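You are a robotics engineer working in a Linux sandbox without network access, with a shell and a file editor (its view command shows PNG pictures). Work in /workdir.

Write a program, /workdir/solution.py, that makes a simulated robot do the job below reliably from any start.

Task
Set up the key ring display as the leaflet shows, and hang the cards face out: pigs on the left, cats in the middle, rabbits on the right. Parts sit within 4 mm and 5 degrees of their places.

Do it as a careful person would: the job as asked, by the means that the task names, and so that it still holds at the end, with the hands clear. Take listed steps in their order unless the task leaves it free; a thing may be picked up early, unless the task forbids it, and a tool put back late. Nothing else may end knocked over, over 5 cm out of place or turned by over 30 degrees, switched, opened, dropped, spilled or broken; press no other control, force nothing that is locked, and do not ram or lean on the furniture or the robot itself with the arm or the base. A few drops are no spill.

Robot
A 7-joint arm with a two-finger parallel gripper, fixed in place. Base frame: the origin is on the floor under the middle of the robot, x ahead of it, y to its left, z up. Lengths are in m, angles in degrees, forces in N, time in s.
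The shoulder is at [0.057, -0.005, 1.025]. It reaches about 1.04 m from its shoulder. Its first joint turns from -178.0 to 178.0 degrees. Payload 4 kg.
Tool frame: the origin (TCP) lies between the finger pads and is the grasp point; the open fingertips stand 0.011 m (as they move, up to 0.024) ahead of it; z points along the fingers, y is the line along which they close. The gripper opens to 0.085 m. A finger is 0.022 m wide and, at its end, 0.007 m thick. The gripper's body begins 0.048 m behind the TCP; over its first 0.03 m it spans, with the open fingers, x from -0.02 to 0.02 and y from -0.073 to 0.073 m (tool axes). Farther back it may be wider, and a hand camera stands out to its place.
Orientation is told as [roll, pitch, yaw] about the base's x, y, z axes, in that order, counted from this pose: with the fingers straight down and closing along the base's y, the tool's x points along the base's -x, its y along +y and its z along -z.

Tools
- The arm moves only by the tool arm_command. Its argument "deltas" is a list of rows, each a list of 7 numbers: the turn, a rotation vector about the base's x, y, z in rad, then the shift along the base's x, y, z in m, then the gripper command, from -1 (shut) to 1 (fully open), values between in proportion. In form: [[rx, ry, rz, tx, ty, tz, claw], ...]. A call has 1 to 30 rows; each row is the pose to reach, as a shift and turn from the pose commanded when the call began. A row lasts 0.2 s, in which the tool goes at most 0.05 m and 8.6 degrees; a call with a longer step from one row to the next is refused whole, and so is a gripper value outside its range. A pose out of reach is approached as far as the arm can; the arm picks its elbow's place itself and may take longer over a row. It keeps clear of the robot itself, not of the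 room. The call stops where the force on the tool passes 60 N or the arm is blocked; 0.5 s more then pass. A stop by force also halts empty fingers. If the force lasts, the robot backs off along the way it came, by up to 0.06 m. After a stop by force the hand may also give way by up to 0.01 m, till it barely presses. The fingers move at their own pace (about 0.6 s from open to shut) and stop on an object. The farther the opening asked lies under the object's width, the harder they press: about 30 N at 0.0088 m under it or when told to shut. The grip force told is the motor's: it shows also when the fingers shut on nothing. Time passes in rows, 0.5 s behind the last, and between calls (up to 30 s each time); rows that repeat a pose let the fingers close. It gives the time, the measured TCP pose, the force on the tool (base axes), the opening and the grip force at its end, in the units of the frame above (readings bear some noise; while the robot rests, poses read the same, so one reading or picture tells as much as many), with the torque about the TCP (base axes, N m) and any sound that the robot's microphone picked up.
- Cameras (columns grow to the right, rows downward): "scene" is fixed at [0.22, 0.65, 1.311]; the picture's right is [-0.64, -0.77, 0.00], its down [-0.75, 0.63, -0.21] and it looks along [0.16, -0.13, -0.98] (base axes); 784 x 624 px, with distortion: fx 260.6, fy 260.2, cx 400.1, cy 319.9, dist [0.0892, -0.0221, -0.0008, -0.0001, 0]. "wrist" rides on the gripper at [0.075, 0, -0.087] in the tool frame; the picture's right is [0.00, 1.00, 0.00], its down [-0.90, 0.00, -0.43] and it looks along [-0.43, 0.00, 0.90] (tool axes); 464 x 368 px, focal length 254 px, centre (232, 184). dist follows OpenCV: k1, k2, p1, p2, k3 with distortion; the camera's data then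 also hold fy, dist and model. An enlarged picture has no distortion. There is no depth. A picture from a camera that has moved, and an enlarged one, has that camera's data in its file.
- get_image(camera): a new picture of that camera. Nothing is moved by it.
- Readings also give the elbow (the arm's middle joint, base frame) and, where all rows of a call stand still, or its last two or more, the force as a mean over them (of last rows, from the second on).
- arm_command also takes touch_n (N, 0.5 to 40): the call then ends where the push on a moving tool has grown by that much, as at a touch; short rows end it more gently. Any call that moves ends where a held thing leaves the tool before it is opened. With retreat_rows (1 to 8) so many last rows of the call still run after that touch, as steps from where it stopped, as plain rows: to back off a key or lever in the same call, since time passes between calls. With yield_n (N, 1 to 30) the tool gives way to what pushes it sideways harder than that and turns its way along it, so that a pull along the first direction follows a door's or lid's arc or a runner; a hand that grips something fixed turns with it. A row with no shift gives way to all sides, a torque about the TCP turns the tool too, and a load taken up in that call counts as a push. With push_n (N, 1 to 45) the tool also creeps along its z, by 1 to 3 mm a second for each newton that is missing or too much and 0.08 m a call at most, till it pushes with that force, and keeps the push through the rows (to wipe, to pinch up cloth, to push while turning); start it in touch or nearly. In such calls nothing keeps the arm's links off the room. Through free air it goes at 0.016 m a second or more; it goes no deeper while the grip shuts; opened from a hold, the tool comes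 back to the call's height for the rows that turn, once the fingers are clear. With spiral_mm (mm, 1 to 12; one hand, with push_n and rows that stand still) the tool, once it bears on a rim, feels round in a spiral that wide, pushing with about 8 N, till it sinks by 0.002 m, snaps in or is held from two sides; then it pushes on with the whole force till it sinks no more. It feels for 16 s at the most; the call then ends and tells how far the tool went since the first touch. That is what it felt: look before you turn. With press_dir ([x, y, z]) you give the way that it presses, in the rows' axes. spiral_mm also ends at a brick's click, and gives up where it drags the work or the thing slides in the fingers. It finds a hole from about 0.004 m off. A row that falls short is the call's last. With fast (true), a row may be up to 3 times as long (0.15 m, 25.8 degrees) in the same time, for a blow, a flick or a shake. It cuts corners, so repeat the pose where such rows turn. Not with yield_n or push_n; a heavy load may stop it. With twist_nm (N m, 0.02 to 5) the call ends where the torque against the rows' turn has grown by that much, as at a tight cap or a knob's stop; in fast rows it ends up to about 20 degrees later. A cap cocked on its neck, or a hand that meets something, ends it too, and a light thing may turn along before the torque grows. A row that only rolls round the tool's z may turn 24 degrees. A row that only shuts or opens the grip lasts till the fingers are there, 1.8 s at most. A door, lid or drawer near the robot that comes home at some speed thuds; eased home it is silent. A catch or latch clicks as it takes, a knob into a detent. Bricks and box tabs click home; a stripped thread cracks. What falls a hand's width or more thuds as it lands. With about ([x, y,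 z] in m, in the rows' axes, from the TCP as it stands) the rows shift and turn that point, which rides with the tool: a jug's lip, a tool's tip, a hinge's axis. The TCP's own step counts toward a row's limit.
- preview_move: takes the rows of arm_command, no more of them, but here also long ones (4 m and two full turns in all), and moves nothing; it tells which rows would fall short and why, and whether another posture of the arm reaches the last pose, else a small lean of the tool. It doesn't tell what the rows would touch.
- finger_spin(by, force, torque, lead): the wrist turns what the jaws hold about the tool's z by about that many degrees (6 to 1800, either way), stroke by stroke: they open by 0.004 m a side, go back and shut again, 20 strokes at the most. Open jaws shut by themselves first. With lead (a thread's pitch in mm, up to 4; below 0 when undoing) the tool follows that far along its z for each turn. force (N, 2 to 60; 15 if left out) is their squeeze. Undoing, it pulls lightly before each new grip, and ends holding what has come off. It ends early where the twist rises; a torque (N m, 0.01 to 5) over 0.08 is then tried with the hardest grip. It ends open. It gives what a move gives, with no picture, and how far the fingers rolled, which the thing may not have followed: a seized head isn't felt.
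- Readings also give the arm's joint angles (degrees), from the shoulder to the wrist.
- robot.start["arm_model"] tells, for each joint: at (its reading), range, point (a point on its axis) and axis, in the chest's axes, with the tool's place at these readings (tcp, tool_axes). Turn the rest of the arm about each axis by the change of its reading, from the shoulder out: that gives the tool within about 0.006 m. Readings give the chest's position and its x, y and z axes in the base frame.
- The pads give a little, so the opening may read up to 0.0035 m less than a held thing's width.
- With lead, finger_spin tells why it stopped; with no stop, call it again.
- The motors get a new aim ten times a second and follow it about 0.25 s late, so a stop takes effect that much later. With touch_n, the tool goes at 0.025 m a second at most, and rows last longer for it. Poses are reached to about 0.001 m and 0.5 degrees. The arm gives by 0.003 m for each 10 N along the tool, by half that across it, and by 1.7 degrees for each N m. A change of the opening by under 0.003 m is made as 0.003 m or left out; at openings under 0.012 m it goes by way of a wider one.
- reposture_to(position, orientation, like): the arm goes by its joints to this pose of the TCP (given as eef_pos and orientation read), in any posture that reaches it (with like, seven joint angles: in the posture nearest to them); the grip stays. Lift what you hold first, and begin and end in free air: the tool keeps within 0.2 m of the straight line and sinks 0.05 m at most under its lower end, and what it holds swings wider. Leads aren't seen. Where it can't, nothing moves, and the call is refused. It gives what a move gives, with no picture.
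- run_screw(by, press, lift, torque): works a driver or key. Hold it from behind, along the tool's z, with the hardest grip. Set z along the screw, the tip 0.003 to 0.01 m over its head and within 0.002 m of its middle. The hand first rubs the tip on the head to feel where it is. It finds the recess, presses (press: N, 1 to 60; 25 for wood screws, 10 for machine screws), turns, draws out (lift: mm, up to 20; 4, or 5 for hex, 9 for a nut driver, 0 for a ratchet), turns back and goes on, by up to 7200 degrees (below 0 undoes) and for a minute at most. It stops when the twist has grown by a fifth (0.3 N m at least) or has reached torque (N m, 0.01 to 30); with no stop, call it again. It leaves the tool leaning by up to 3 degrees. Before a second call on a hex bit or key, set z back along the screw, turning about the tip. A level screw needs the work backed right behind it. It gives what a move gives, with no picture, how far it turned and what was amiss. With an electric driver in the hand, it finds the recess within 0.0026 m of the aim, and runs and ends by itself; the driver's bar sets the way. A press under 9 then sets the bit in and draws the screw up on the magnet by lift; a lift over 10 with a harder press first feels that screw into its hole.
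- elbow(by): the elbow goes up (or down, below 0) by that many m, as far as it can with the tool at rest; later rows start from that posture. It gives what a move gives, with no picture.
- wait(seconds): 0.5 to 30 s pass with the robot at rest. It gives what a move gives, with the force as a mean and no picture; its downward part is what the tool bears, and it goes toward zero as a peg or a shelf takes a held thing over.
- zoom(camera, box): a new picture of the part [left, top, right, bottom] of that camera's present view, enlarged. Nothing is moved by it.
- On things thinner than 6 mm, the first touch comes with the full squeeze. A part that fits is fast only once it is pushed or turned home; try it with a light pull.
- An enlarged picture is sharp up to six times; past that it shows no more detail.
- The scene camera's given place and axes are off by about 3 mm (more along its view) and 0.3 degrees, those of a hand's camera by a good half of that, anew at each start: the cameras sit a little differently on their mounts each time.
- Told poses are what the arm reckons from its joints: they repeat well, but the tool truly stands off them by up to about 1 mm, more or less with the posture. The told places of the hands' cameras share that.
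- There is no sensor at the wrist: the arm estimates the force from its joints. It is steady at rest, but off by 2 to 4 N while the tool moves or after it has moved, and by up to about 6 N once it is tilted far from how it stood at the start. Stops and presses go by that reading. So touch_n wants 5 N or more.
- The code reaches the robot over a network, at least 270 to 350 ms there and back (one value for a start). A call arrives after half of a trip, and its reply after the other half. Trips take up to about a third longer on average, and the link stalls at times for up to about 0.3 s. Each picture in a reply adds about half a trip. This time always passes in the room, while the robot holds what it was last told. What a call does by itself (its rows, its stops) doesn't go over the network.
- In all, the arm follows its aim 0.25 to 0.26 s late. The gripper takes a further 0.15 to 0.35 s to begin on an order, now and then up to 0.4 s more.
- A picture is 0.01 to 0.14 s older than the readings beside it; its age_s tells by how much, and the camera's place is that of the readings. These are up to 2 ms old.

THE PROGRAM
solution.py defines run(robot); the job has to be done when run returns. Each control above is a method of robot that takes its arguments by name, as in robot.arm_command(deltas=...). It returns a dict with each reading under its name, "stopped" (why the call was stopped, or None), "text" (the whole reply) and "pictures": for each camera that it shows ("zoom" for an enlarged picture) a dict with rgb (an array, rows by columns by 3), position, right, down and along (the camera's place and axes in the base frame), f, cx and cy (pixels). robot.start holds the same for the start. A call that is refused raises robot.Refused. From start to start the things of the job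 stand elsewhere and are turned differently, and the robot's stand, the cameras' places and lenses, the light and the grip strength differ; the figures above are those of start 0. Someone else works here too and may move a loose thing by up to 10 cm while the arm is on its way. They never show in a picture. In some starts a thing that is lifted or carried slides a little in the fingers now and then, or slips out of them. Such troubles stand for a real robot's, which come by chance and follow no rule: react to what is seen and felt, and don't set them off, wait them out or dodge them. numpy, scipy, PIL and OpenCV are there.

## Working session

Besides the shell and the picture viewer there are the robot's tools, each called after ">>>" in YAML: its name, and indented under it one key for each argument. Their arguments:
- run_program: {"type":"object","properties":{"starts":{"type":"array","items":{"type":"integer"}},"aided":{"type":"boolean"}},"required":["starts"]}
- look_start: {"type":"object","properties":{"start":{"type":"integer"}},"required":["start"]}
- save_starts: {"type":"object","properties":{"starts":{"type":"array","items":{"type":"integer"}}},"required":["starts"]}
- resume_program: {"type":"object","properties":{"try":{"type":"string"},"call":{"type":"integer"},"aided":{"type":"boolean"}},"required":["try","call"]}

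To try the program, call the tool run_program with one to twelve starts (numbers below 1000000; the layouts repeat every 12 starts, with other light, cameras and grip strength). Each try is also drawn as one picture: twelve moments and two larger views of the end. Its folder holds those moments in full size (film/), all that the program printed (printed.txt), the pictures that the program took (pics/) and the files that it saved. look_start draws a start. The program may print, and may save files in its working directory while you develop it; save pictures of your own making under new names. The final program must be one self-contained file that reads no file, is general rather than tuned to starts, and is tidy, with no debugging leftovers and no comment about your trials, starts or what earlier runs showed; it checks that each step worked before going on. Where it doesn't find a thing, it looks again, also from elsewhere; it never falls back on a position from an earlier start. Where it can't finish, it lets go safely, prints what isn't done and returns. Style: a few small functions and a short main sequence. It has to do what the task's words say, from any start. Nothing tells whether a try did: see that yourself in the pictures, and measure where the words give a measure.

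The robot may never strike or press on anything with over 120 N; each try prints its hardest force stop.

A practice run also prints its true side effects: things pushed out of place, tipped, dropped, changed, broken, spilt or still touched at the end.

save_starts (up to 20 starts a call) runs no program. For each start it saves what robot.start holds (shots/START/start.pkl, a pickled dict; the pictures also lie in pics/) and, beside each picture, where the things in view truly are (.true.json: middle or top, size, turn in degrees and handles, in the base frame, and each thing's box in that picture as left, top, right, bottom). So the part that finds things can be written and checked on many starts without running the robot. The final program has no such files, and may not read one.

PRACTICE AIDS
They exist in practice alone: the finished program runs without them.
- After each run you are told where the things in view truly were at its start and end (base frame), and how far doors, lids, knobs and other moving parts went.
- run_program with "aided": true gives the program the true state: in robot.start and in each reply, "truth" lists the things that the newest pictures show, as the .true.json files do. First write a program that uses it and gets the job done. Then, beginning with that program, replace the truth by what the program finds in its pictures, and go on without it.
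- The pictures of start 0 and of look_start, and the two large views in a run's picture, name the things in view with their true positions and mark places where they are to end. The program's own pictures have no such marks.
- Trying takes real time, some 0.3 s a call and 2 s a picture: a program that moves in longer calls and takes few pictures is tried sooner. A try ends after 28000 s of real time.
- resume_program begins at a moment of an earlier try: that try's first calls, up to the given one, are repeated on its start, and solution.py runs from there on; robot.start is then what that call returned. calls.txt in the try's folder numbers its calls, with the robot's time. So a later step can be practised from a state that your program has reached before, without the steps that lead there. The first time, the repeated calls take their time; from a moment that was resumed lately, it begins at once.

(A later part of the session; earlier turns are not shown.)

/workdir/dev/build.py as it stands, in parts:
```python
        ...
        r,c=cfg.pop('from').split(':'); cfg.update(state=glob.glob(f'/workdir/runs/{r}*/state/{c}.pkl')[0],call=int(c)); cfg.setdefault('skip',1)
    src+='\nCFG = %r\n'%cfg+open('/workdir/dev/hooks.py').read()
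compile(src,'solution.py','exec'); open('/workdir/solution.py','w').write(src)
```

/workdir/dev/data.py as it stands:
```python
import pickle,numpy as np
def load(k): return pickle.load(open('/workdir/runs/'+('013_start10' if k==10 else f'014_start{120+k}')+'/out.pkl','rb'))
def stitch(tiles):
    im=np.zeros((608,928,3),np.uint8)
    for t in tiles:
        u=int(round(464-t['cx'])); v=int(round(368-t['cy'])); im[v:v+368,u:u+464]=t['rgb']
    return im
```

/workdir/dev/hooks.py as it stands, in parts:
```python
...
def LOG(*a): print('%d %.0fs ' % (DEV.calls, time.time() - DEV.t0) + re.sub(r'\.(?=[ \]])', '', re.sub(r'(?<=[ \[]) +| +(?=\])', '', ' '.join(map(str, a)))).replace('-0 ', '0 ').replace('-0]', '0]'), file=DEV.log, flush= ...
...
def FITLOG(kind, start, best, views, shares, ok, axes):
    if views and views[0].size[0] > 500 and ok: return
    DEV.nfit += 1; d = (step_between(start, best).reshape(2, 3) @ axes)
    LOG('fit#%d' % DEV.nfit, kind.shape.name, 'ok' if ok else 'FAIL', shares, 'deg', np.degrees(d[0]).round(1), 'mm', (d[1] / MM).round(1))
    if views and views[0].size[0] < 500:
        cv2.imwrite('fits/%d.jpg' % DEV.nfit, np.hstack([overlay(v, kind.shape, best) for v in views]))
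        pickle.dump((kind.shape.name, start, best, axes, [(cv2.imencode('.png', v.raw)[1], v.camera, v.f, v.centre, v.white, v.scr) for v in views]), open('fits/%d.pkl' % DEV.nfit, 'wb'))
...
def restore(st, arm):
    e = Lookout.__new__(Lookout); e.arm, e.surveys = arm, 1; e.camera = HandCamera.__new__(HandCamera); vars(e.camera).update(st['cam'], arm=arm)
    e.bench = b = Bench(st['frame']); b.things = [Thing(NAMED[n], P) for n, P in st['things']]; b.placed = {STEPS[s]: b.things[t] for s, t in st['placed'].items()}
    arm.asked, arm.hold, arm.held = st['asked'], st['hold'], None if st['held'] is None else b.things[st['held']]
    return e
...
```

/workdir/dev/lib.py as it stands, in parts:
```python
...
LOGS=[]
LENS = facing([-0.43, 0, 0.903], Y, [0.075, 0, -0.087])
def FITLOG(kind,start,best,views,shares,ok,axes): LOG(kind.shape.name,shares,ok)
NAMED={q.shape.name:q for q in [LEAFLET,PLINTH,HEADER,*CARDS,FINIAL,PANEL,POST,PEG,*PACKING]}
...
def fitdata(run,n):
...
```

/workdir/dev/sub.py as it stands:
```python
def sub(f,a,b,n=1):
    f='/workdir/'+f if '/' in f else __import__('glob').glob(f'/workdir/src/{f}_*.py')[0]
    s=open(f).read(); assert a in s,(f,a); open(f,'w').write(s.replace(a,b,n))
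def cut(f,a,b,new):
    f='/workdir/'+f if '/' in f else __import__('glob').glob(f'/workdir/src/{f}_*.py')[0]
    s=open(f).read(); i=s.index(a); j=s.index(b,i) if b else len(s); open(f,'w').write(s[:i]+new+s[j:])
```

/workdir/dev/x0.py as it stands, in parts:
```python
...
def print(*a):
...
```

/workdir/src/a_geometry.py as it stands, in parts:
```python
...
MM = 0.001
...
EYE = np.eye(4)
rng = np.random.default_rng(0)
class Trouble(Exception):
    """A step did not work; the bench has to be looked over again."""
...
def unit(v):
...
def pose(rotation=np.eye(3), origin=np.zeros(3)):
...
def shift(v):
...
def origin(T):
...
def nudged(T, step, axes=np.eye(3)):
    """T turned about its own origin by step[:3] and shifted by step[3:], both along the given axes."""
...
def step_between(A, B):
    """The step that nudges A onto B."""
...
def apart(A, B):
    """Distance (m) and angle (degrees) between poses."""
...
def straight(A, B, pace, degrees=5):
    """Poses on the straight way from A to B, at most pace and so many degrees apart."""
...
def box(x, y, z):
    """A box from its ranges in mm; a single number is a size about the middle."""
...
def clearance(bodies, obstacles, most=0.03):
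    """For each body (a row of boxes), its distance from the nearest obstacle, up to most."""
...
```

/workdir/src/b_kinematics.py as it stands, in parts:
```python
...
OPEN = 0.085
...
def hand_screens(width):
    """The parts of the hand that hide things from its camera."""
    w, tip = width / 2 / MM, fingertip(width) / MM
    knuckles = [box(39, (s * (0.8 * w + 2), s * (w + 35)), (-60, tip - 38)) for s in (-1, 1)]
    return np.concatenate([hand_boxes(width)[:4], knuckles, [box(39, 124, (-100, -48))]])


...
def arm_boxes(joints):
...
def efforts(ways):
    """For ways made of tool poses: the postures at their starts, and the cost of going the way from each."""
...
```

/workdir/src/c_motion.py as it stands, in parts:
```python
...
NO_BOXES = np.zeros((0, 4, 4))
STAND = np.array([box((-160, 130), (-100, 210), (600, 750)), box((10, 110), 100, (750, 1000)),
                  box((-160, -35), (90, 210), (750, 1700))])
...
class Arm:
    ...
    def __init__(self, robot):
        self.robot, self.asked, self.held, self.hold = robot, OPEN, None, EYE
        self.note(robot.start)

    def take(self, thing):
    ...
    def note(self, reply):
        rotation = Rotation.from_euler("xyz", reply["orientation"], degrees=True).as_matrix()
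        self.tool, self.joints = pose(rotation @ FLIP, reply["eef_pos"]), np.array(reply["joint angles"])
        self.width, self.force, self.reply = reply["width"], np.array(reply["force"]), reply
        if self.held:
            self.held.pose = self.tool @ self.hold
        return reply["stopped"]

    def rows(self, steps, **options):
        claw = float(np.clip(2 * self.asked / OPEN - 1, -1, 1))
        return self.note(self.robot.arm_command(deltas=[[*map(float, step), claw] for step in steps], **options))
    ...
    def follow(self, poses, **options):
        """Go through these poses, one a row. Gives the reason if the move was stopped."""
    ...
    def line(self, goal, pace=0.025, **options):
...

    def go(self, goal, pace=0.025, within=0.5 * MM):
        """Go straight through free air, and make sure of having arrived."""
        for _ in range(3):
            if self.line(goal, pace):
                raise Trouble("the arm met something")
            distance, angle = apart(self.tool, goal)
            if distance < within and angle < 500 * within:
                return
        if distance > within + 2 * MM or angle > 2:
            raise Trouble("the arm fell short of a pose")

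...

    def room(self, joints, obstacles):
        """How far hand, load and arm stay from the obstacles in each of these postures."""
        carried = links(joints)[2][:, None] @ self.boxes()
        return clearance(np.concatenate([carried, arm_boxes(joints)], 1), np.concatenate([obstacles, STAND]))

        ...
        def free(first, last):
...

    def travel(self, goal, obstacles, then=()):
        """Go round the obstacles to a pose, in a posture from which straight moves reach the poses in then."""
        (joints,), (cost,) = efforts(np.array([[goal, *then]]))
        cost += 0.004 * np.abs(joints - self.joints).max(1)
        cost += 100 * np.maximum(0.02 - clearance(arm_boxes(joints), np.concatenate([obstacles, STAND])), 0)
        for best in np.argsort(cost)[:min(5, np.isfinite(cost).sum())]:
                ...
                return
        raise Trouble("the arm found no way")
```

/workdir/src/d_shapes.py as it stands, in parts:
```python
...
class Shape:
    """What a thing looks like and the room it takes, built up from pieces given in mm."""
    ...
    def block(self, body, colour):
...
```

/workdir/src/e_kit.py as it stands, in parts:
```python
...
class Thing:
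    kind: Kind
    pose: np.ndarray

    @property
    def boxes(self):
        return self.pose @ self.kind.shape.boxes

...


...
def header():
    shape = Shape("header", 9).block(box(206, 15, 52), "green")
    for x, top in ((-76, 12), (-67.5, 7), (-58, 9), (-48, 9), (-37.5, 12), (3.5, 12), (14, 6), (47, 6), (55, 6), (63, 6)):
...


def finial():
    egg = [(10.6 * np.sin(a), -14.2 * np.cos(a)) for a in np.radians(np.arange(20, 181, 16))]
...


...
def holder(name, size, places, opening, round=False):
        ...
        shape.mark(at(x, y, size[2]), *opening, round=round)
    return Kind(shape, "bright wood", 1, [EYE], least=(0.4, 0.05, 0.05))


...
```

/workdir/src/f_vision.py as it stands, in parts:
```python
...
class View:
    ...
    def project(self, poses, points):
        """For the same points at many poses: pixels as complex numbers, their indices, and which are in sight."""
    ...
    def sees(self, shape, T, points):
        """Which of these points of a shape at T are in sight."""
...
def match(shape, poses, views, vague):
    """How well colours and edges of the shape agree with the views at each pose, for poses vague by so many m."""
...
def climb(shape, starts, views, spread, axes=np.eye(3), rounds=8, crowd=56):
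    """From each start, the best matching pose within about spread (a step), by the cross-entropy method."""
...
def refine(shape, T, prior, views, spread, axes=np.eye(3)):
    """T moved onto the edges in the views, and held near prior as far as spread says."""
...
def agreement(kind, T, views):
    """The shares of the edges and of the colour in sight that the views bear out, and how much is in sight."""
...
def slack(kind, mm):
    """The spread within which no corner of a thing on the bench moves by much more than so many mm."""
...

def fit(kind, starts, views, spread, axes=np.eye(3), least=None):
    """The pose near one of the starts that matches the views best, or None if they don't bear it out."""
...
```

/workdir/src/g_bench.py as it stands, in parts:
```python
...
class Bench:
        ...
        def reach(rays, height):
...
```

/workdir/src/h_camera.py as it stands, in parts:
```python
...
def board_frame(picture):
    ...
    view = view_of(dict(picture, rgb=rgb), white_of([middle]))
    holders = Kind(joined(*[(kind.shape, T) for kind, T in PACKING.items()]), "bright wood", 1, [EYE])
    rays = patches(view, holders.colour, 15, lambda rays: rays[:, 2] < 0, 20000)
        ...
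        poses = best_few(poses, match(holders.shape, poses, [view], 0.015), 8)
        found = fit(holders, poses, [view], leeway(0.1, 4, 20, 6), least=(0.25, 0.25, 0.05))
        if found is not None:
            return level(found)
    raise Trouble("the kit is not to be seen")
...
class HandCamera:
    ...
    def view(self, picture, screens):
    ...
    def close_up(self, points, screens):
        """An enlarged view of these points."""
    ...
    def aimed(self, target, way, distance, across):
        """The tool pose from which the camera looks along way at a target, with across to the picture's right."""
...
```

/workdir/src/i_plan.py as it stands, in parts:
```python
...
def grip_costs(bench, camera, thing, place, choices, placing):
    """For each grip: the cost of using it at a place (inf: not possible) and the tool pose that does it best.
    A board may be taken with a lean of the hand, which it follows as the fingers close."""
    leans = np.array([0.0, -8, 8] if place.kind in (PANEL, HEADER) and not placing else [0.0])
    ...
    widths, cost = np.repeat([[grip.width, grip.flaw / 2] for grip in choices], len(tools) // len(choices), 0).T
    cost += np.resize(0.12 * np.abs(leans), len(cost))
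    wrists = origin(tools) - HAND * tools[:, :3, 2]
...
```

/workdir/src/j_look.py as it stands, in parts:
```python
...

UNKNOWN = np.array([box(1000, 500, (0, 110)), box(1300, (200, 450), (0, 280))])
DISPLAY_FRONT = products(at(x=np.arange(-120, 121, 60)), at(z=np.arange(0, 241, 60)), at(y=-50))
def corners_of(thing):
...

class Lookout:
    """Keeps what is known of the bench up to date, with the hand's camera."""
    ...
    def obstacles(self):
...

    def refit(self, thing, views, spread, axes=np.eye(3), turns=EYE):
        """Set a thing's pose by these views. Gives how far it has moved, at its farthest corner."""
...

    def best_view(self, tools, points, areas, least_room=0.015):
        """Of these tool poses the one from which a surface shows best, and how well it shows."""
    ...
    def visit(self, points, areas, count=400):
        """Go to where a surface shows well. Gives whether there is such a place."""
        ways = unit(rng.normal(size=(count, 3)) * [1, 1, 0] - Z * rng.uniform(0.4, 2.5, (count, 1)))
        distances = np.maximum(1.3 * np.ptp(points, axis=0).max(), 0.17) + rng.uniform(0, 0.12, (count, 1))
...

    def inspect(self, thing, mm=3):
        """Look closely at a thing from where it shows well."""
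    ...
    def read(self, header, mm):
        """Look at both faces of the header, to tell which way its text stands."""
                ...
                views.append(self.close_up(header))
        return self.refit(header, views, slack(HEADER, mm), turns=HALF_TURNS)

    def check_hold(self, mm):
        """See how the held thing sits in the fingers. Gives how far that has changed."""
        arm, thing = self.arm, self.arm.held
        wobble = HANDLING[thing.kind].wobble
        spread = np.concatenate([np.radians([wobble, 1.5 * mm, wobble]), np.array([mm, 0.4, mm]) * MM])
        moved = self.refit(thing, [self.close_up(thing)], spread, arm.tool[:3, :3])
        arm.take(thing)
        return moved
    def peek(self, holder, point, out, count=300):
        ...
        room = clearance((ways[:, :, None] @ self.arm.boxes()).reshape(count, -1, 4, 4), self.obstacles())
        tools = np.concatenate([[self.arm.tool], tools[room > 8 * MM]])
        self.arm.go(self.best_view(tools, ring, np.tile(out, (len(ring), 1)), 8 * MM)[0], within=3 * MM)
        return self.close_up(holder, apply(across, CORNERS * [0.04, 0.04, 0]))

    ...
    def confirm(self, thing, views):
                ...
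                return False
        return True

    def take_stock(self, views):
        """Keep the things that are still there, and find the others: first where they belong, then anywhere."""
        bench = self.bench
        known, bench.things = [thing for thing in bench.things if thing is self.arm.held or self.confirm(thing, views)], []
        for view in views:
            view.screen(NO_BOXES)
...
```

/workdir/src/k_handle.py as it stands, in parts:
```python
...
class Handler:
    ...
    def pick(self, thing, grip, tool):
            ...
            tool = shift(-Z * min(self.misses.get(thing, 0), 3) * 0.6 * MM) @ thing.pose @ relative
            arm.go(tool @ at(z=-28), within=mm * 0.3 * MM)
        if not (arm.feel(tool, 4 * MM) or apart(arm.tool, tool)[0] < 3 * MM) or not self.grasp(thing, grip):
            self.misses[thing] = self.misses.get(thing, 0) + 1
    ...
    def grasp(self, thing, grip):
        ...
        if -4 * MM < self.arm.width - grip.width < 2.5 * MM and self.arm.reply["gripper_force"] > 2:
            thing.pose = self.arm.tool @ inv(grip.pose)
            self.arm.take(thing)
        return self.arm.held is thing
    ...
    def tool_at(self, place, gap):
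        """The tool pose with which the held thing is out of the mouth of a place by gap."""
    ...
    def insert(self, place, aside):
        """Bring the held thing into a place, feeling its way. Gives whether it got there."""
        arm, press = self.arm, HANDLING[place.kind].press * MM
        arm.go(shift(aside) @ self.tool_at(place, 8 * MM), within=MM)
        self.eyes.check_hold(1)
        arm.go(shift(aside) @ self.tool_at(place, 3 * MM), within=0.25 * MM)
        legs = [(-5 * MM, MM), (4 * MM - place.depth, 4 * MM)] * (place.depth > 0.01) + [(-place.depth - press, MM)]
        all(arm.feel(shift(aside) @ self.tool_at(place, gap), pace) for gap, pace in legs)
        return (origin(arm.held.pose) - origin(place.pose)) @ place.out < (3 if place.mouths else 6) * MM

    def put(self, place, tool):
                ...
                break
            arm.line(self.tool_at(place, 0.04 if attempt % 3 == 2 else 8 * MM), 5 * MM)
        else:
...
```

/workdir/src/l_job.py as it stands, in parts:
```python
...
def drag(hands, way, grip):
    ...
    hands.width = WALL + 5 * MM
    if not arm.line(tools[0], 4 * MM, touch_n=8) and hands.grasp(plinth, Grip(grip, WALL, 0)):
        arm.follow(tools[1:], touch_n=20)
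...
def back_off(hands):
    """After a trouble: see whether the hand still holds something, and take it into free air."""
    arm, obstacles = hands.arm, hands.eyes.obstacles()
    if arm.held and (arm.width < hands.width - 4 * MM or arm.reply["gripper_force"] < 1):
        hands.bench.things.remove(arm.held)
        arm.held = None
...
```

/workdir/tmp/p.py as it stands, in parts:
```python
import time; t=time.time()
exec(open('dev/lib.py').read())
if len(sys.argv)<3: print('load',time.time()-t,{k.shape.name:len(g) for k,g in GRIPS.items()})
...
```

>>> resume_program:
  try: "022_start9"
  call: 173

```text
start 9: the program ran to its end; ended at 372 s after 38 calls; force stops 0; side effects: none; picture: runs/024_start9/film.png
truly, at the start (base frame, m): display plinth middle [0.262, 0.524, 0.764], turned -161.0 degrees; grooved post middle [-0.046, 0.659, 0.764], turned -48.0 degrees; grooved post middle [0.001, 0.705, 0.764], turned -48.0 degrees; peg panel middle [0.133, 0.841, 0.797], turned -45.0 degrees; dark wooden peg middle [0.349, 0.348, 0.78], turned -45.0 degrees; pig key ring card middle [0.618, 0.462, 0.744], turned 114.0 degrees; dark wooden peg middle [0.388, 0.309, 0.78], turned -45.0 degrees; cat key ring card middle [0.583, 0.344, 0.792], turned -45.0 degrees; dark wooden peg middle [0.426, 0.27, 0.78], turned -45.0 degrees; rabbit key ring card middle [0.476, 0.54, 0.756], turned 62.0 degrees; peg panel middle [0.094, 0.803, 0.797], turned -45.0 degrees; dark wooden peg middle [0.311, 0.31, 0.78], turned -45.0 degrees; pig key ring card middle [0.533, 0.295, 0.792], turned -45.0 degrees; dark wooden peg middle [0.349, 0.271, 0.78], turned -45.0 degrees; cat key ring card middle [0.421, 0.409, 0.792], turned -45.0 degrees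; dark wooden peg middle [0.388, 0.232, 0.78], turned -45.0 degrees
truly, at the end (base frame, m): display plinth middle [0.272, 0.566, 0.764], turned -47.0 degrees; grooved post middle [0.206, 0.655, 0.866], turned -47.0 degrees; grooved post middle [0.357, 0.494, 0.866], turned 133.0 degrees; peg panel middle [0.138, 0.843, 0.797], turned -48.0 degrees; dark wooden peg middle [0.349, 0.348, 0.78], turned -45.0 degrees; pig key ring card middle [0.618, 0.462, 0.744], turned 114.0 degrees; dark wooden peg middle [0.388, 0.309, 0.78], turned -45.0 degrees; cat key ring card middle [0.583, 0.344, 0.792], turned -45.0 degrees; dark wooden peg middle [0.427, 0.27, 0.78], turned -45.0 degrees; rabbit key ring card middle [0.476, 0.54, 0.756], turned 62.0 degrees; peg panel middle [0.282, 0.574, 0.821], turned -47.0 degrees; pig key ring card middle [0.533, 0.295, 0.792], turned -45.0 degrees; dark wooden peg middle [0.349, 0.271, 0.78], turned -45.0 degrees; cat key ring card middle [0.421, 0.409, 0.792], turned -45.0 degrees; dark wooden peg middle [0.388, 0.232, 0.78], turned -45.0 degrees; rabbit key ring card middle [0.477, 0.352, 0.792], turned -45.0 degrees
```

```bash
cd /workdir; python - <<'E'
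import pickle,glob,numpy as np
np.set_printoptions(suppress=True,precision=2,linewidth=200)
c=np.zeros(6)
for tag,a,b,q,t in pickle.load(open(glob.glob('runs/024*/out.pkl')[0],'rb')):
    c+=b-a; print(tag,'err deg',np.degrees(c[:3]).round(1),'mm',(c[3:]*1000).round(1),q.round(1) if abs(a).max()<0.003 else '','%.1f'%t)
E
```

```text
up err deg [-0.1 -0.1  0. ] mm [ 0.6  0.2 -0.2]  1.4
zero err deg [0. 0. 0.] mm [0.6 0.2 0.2] [ 0.   0.  -0.1 -0.1 -0.1  0.1  0. ] 1.0
zero err deg [0. 0. 0.] mm [0.6 0.2 0.2] [0.  0.1 0.  0.  0.  0.  0. ] 1.0
zero err deg [0. 0. 0.] mm [0.6 0.2 0.2] [0. 0. 0. 0. 0. 0. 0.] 1.1
x err deg [0. 0. 0.] mm [0.4 0.2 0.2] [0. 0. 0. 0. 0. 0. 0.] 1.0
x err deg [0. 0. 0.] mm [0.2 0.2 0.2] [0. 0. 0. 0. 0. 0. 0.] 1.0
x err deg [0. 0. 0.] mm [-0.   0.2  0.2] [0. 0. 0. 0. 0. 0. 0.] 1.0
x err deg [0. 0. 0.] mm [-0.2  0.1  0.2] [0. 0. 0. 0. 0. 0. 0.] 1.1
x err deg [-0.1  0.1  0. ] mm [ 0.5  0.7 -0.1] [ 0.8  0.   2.  -0.1 -1.4  0.4  0.9] 1.0
x err deg [0. 0. 0.] mm [0.4 0.6 0.1] [ 0.1 -0.1  0.   0.   0.1 -0.1  0. ] 1.0
-x err deg [0. 0. 0.] mm [ 0.6  0.5 -0. ] [0.  0.1 0.  0.  0.  0.  0. ] 1.0
-x err deg [0. 0. 0.] mm [ 0.8  0.5 -0. ] [0. 0. 0. 0. 0. 0. 0.] 1.0
-x err deg [0. 0. 0.] mm [-0.   0.3  0.1] [ 0.  -0.1  0.   0.2  0.   0.  -0.1] 1.1
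-x err deg [0. 0. 0.] mm [0.3 0.2 0.1] [0. 0. 0. 0. 0. 0. 0.] 1.0
-x err deg [0. 0. 0.] mm [0.5 0.2 0.1] [0. 0. 0. 0. 0. 0. 0.] 1.0
-x err deg [0. 0. 0.] mm [0.7 0.2 0.1] [0. 0. 0. 0. 0. 0. 0.] 1.0
rz err deg [ 0.   0.  -0.1] mm [0.7 0.2 0.1] [0. 0. 0. 0. 0. 0. 0.] 1.0
rz err deg [ 0.   0.  -0.2] mm [0.7 0.2 0.1] [0. 0. 0. 0. 0. 0. 0.] 1.0
rz err deg [ 0.   0.  -0.3] mm [0.7 0.2 0.1] [0. 0. 0. 0. 0. 0. 0.] 1.1
rz err deg [ 0.   0.  -0.5] mm [0.7 0.2 0.1] [0. 0. 0. 0. 0. 0. 0.] 1.0
rz err deg [-0.  -0.  -0.1] mm [0.8 0.2 0.2] [-0.1  0.1 -0.2 -0.3  0.1  0.2  0.5] 1.0
-rz err deg [-0. -0.  0.] mm [0.7 0.2 0.1] [ 0.   0.   0.   0.   0.   0.  -0.1] 1.0
-rz err deg [ 0.   0.  -0.3] mm [0.6 0.3 0.2] [ 0.1 -0.1  0.1  0.3 -0.1 -0.2 -0.4] 1.1
-rz err deg [ 0.   0.  -0.2] mm [0.6 0.2 0.2] [0. 0. 0. 0. 0. 0. 0.] 1.0
-rz err deg [ 0.   0.  -0.1] mm [0.6 0.2 0.2] [0. 0. 0. 0. 0. 0. 0.] 1.0
-rz err deg [0. 0. 0.] mm [0.6 0.2 0.2] [0. 0. 0. 0. 0. 0. 0.] 1.0
z8 err deg [-0.1  0.1  0. ] mm [ 0.3  0.4 -0. ]  2.5
z8 err deg [0. 0. 0.] mm [0.1 0.3 0.2]  2.4
z8 err deg [-0.1  0.1  0. ] mm [0.5 0.8 0.5]  2.4
z8 err deg [0. 0. 0.] mm [ 0.4  0.5 -0. ]  2.4
x10 err deg [0. 0. 0.] mm [-0.1  0.6  0.1]  1.1
y10 err deg [-0.1  0.   0. ] mm [ 0.2  0.4 -0.2]  1.0
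x10 err deg [0. 0. 0.] mm [ 0.6  0.2 -0.5]  1.0
y10 err deg [0. 0. 0.] mm [0.5 0.7 0.6]  1.2
x10h err deg [0. 0. 0.] mm [ 0.2  0.2 -0. ]  1.4
y10h err deg [-0.1  0.1  0. ] mm [ 0.   0.4 -0.3]  1.4
x10h err deg [0. 0. 0.] mm [0.2 0.6 0.7]  1.4
y10h err deg [0. 0. 0.] mm [0.6 0.6 0.2]  1.4
```

```bash
cd /workdir
cat > tmp/e1.py <<'E'
import sys; sys.path.insert(0,'dev')
from sub import *
sub('b','(-100, -48))]])','(-100, -53))]])')
cut('c','    def go(self','    def room(self','''    def go(self, goal, pace=0.025):
        """Go straight through free air, and make sure of having arrived."""
        for _ in range(2):
            if self.line(goal, pace):
                raise Trouble("the arm met something")
            distance, angle = apart(self.tool, goal)
            if distance < 1.5 * MM and angle < 1:
                return
        if distance > 3 * MM or angle > 2:
            raise Trouble("the arm fell short of a pose")

    def feel(self, goal, way, pace, force=6):
        """Come to the goal along a direction, unless something is in the way: a touch that is felt twice in the
        same spot. Gives whether the way was free."""
        left = np.inf
        for _ in range(5):
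            before, left = left, (origin(goal) - origin(self.tool)) @ way
            if before - left < MM or before < np.inf and left < 3 * MM:
                break
            if not self.follow(straight(shift(-left * way) @ goal, goal, pace), touch_n=force):
                return True
            pace = min(pace, 2 * MM)
        return False

''')
sub('c','''        self.robot, self.asked, self.held, self.hold = robot, OPEN, None, EYE
''','''        self.robot, self.asked, self.gripped, self.held, self.hold = robot, OPEN, 0, None, EYE
''')
sub('c','''            self.held.pose = self.tool @ self.hold
''','''            self.held.pose = self.tool @ self.hold
            if self.width < self.gripped - 3.5 * MM:
                self.held.lost, self.held = True, None
                raise Trouble("a thing slipped out of the fingers")
''')
sub('e','''    pose: np.ndarray

    @property
    def boxes''','''    pose: np.ndarray
    lost: bool = False

    @property
    def boxes''')
cut('l','    if arm.held and (arm.width <','    ways = unit(','    hands.bench.things = [thing for thing in hands.bench.things if not thing.lost]\n')
sub('l','    arm, obstacles = hands.arm, hands.eyes.obstacles()\n    hands.bench.things = [thing for thing in hands.bench.things if not thing.lost]\n','    hands.bench.things = [thing for thing in hands.bench.things if not thing.lost]\n    arm, obstacles = hands.arm, hands.eyes.obstacles()\n')
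sub('l','"""After a trouble: see whether the hand still holds something, and take it into free air."""','"""After a trouble: forget what has been lost, and take the hand into free air."""')
sub('l','if not arm.line(tools[0], 4 * MM, touch_n=8) and','if arm.feel(tools[0], -Z, 4 * MM) and')
sub('k','''            thing.pose = self.arm.tool @ inv(grip.pose)
''','''            thing.pose, self.arm.gripped = self.arm.tool @ inv(grip.pose), self.arm.width
''')
sub('k',', within=mm * 0.3 * MM)',')')
sub('k','arm.feel(tool, 4 * MM)','arm.feel(tool, tool[:3, 2], 4 * MM)')
sub('k',', within=MM)',')')
cut('k','        arm.go(shift(aside) @ self.tool_at(place, 3','        return (origin(arm.held','''        arm.go(shift(aside) @ self.tool_at(place, 4 * MM))
        legs = [(-5 * MM, MM), (4 * MM - place.depth, 5 * MM)] * (place.depth > 0.012) + [(-place.depth - press, MM)]
        all(arm.feel(shift(aside) @ self.tool_at(place, gap), -place.out, 1.2 * pace) for gap, pace in legs)
''')
sub('k','self.tool_at(place, 8 * MM))\n        self.eyes','self.tool_at(place, 9 * MM))\n        self.eyes')
sub('k','== 2 else 8 * MM)','== 2 else 0.014)')
sub('j',', within=3 * MM)',')',2)
sub('i','np.resize(0.12 * np.abs(leans), len(cost))','np.resize((10 if place.mouths else 2) * (leans != 0), len(cost))')
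sub('i','A board may be taken with a lean of the hand, which it follows as the fingers close.','At the end of the reach a board may be taken with a lean of the hand, which it follows as the fingers close.')

# fit gives the shares too
cut('f','def fit(kind',None,'''def best_fit(kind, starts, views, spread, axes=np.eye(3)):
    """The pose near one of the starts that matches the views best, and how far they bear it out."""
    starts = np.reshape(starts, (-1, 4, 4))
    found, score = climb(kind.shape, starts, views, spread, axes)
    found = np.array([refine(kind.shape, found[k], starts[k], views, spread, axes) for k in np.argsort(-score)[:4]])
    best = found[match(kind.shape, found, views, 0.5 * MM).argmax()]
    shares = agreement(kind, best, views)
    FITLOG(kind, starts[0], best, views, shares, (shares > kind.least).all(), axes)
    return best, shares


def fit(kind, starts, views, spread):
    """The best fit, or None if the views don't show such a thing there."""
    best, shares = best_fit(kind, starts, views, spread)
    return best if (shares > kind.least).all() else None


''')
sub('h','"bright wood", 1, [EYE])','"bright wood", 1, [EYE],\n                   least=(0.25, 0.25, 0.05))')
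sub('h',', least=(0.25, 0.25, 0.05))\n        if found',')\n        if found')
cut('j','    def refit(self','    def best_view','''    def refit(self, thing, views, spread, axes=np.eye(3), farther=(3,)):
        """Set a thing's pose by these views, searching farther while the match is not clear. Gives how far the
        thing has moved, at its farthest corner."""
        kind, before, fits = thing.kind, corners_of(thing), []
        for wider in (1, *farther):
            wide = spread * np.where(spread > spread[3] / 4, wider, 1) if axes.trace() < 3 else spread * wider
            starts = nudged(thing.pose, rng.normal(size=(2 * wider - 1, 6)) * (wide - spread) / 2, axes)
            fits.append(best_fit(kind, starts, views, wide, axes))
            if fits[-1][1][0] > CLEAR_MATCH:
                break
        found, (edges, colour, _) = max(fits, key=lambda pair: pair[1][0] + 0.1 * (pair is fits[0]))
        if edges < kind.least[0] or colour < kind.least[1] - 0.38:
            raise Trouble(f"the {kind.shape.name} is not where it was thought to be")
        thing.pose = found
        return norm(corners_of(thing) - before, axis=1).max()

''')
sub('j','''spread, axes=np.eye(3), farther=(3,)):
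        """Set a thing's pose by these views, searching farther while the match is not clear. Gives how far the
        thing has moved, at its farthest corner."""''','''spread, axes=np.eye(3), widest=None):
        """Set a thing's pose by these views, searching more widely while the match is not clear. Gives how far the
        thing has moved, at its farthest corner."""''')
cut('j','        for wider in (1, *farther)','            fits.append','''        for count, wide in zip((1, 3, 8), np.geomspace(spread, 4 * spread if widest is None else widest, 3)):
            starts = nudged(thing.pose, rng.normal(size=(count, 6)) * (wide - spread) * 0.7, axes)
''')
sub('j','UNKNOWN = ','CLEAR_MATCH = 0.7\nUNKNOWN = ')
cut('j','        wobble = HANDLING','        arm.take(thing)','''        wobble = HANDLING[thing.kind].wobble
        spread, widest = [np.append(np.radians([wobble, 1.5 * s, wobble]), np.array([s, 0.4, s]) * MM) for s in (mm, 10)]
        moved = self.refit(thing, [self.close_up(thing)], spread, arm.tool[:3, :3], widest)
''')
cut('j','    def best_view','    def inspect','''    def best_views(self, tools, points, areas, least_room):
        """Those of these tool poses from which a surface shows, the best first."""
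        arm, screens = self.arm, self.bench.boxes(self.arm.held, part="screens")
        (joints, effort), obstacles = efforts(tools[:, None]), np.concatenate([self.obstacles(), STAND])
        worth = -0.1 * effort.min(1) - 0.3 * apart(tools, arm.tool)[0] - 0.001 * apart(tools, arm.tool)[1]
        bodies = np.concatenate([tools[:, None] @ arm.boxes(), arm_boxes(joints[np.arange(len(tools)), effort.argmin(1)])], 1)
        possible = np.isfinite(worth) & (clearance(bodies, obstacles) >= least_room)
        carried = np.concatenate([hand_screens(arm.width), arm.hold @ arm.held.kind.shape.screens if arm.held else NO_BOXES])
        sight = np.array([self.camera.sight(tool, points, areas, np.concatenate([screens, tool @ carried]))
                          for tool in tools[possible]])
        order = np.argsort(-worth[possible] - sight / sight.max(initial=0.01))
        return tools[possible][order[sight[order] > 0.03]]

    def visit(self, points, areas, count=400):
        """Go to where a surface shows well. Gives whether there is such a place."""
        ways = unit(unit(rng.normal(size=(count, 3)) * [1, 1, 0]) - Z * np.tan(rng.uniform(0.5, 1.5, (count, 1))))
        distances = np.maximum(1.3 * np.ptp(points, axis=0).max(), 0.17) + rng.uniform(0, 0.12, (count, 1))
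        tools = self.camera.aimed(points.mean(0), ways, distances, rng.normal(size=(count, 3)))
        return any(self.arm.reach(tool, self.obstacles()) for tool in self.best_views(tools, points, areas, 0.03)[:5])

''')
cut('j','        tools = np.concatenate([[self.arm.tool]','        return self.close_up(holder, apply','''        for tool in self.best_views(tools[room > 8 * MM], ring, np.tile(out, (len(ring), 1)), 8 * MM)[:1]:
            self.arm.go(tool)
''')
sub('c','''    def travel(self, goal, obstacles, then=()):
        """Go round the obstacles to a pose, in a posture from which straight moves reach the poses in then."""''','''    def reach(self, goal, obstacles, then=()):
        """Go round the obstacles to a pose, in a posture from which straight moves reach the poses in then.
        Gives whether there is a way."""''')
sub('c','''                return
        raise Trouble("the arm found no way")
''','''                return True
        return False

    def travel(self, goal, obstacles, then=()):
        if not self.reach(goal, obstacles, then):
            raise Trouble("the arm found no way")
''')
cut('j','        return self.refit(header, views, slack','    def check_hold','''        moved = self.refit(header, views, slack(HEADER, mm))
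        header.pose = max(header.pose @ HALF_TURNS, key=lambda T: sum(legibility(T, view) for view in views))
        return moved

''')
sub('j','class Lookout:','''def legibility(header, view):
    """How much the view looks like the text "little charms", upright on the front of a header at this pose."""
    x, z = np.meshgrid(np.arange(-80, 80.1, 1), np.arange(-13, 13.1, 1))
    points = np.stack([x, np.full(x.shape, -7.5), z], -1).reshape(-1, 3) * MM
    seen = view.sees(HEADER.shape, header, points).reshape(x.shape)
    if seen.mean() < 0.4 or unit(origin(header) - view.eye) @ header[:3, 1] < 0.2:
        return 0
    light = view.features[2].take(view.project(header[None], points)[1][0]).reshape(x.shape)
    ink = seen & (light > np.percentile(light[seen], 35) + 0.25)
    letters, ascenders, gap = np.abs(z) < 6, z > 8, (np.abs(z) < 6) & (np.abs(x + 16) < 4)
    upright = sum(sign * weight * ink[part & seen].sum() / max((part & seen).sum(), 1)
                  for weight, zone in ((2, ascenders), (-1, gap)) for sign, part in ((1, zone), (-1, zone[::-1, ::-1])))
    return ink[letters].mean() + upright - 0.05


class Lookout:''')
cut('e','    shape = Shape("header"','def finial','''    return Shape("header", 9).block(box(206, 15, 52), "green")


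''')
sub('dev/hooks.py',"arm.asked, arm.hold, arm.held = st['asked'],","arm.gripped = arm.width; arm.asked, arm.hold, arm.held = st['asked'],")
sub('dev/hooks.py',"'ok' if ok else 'FAIL'","'' if ok else 'weak'")
sub('dev/lib.py',"axes): LOG(kind.shape.name,shares,ok)","axes): LOGS.append((kind.shape.name,shares,ok))")
E
python tmp/e1.py; export OMP_NUM_THREADS=1; cat > tmp/t.py <<'E'
exec(open('dev/lib.py').read())
k,s,b,ax,V=fitdata('022',25); print([[round(float(legibility(T,v)),2) for v in V] for T in b@HALF_TURNS])
k,s,b,ax,V=fitdata('022',28); e=Lookout.__new__(Lookout)
for i in range(4):
    th=Thing(k,s); LOGS.clear(); t=time.time(); sp,wi=[np.append(np.radians([.3, 1.5 * q, .3]), np.array([q, 0.4, q]) * MM) for q in (3, 10)]
    e.refit(th,V,sp,ax,wi); d=step_between(s,th.pose).reshape(2,3)@ax; print(np.degrees(d[0]),d[1]/MM,[l[1][0].round(2) for l in LOGS],round(time.time()-t,1))
E
python tmp/t.py
```

```text
[[0.0, 0.36], [0.14, 0.0], [0.0, -0.43], [0.58, 0.0]]
[-0.05 -3.86 -0.06] [-8.25 -0.3  12.34] [np.float64(0.57), np.float64(0.8)] 0.1
[ 0.05 -1.73 -0.15] [-8.08 -0.19 15.2 ] [np.float64(0.56), np.float64(0.82)] 0.1
[ 0.04 -3.73 -0.13] [-8.34 -0.18 12.36] [np.float64(0.58), np.float64(0.79)] 0.1
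[-0.01 -1.89 -0.1 ] [-9.47 -0.25 14.5 ] [np.float64(0.55), np.float64(0.86)] 0.1
```

```bash
cd /workdir && wc -l src/*.py && ls runs | tail -5
```

```text
  162 src/a_geometry.py
   86 src/b_kinematics.py
  151 src/c_motion.py
  105 src/d_shapes.py
  128 src/e_kit.py
  224 src/f_vision.py
  129 src/g_bench.py
  113 src/h_camera.py
  236 src/i_plan.py
  210 src/j_look.py
  163 src/k_handle.py
  110 src/l_job.py
 1817 total
020_start9
021_start9
022_start9
023_start9
024_start9
```

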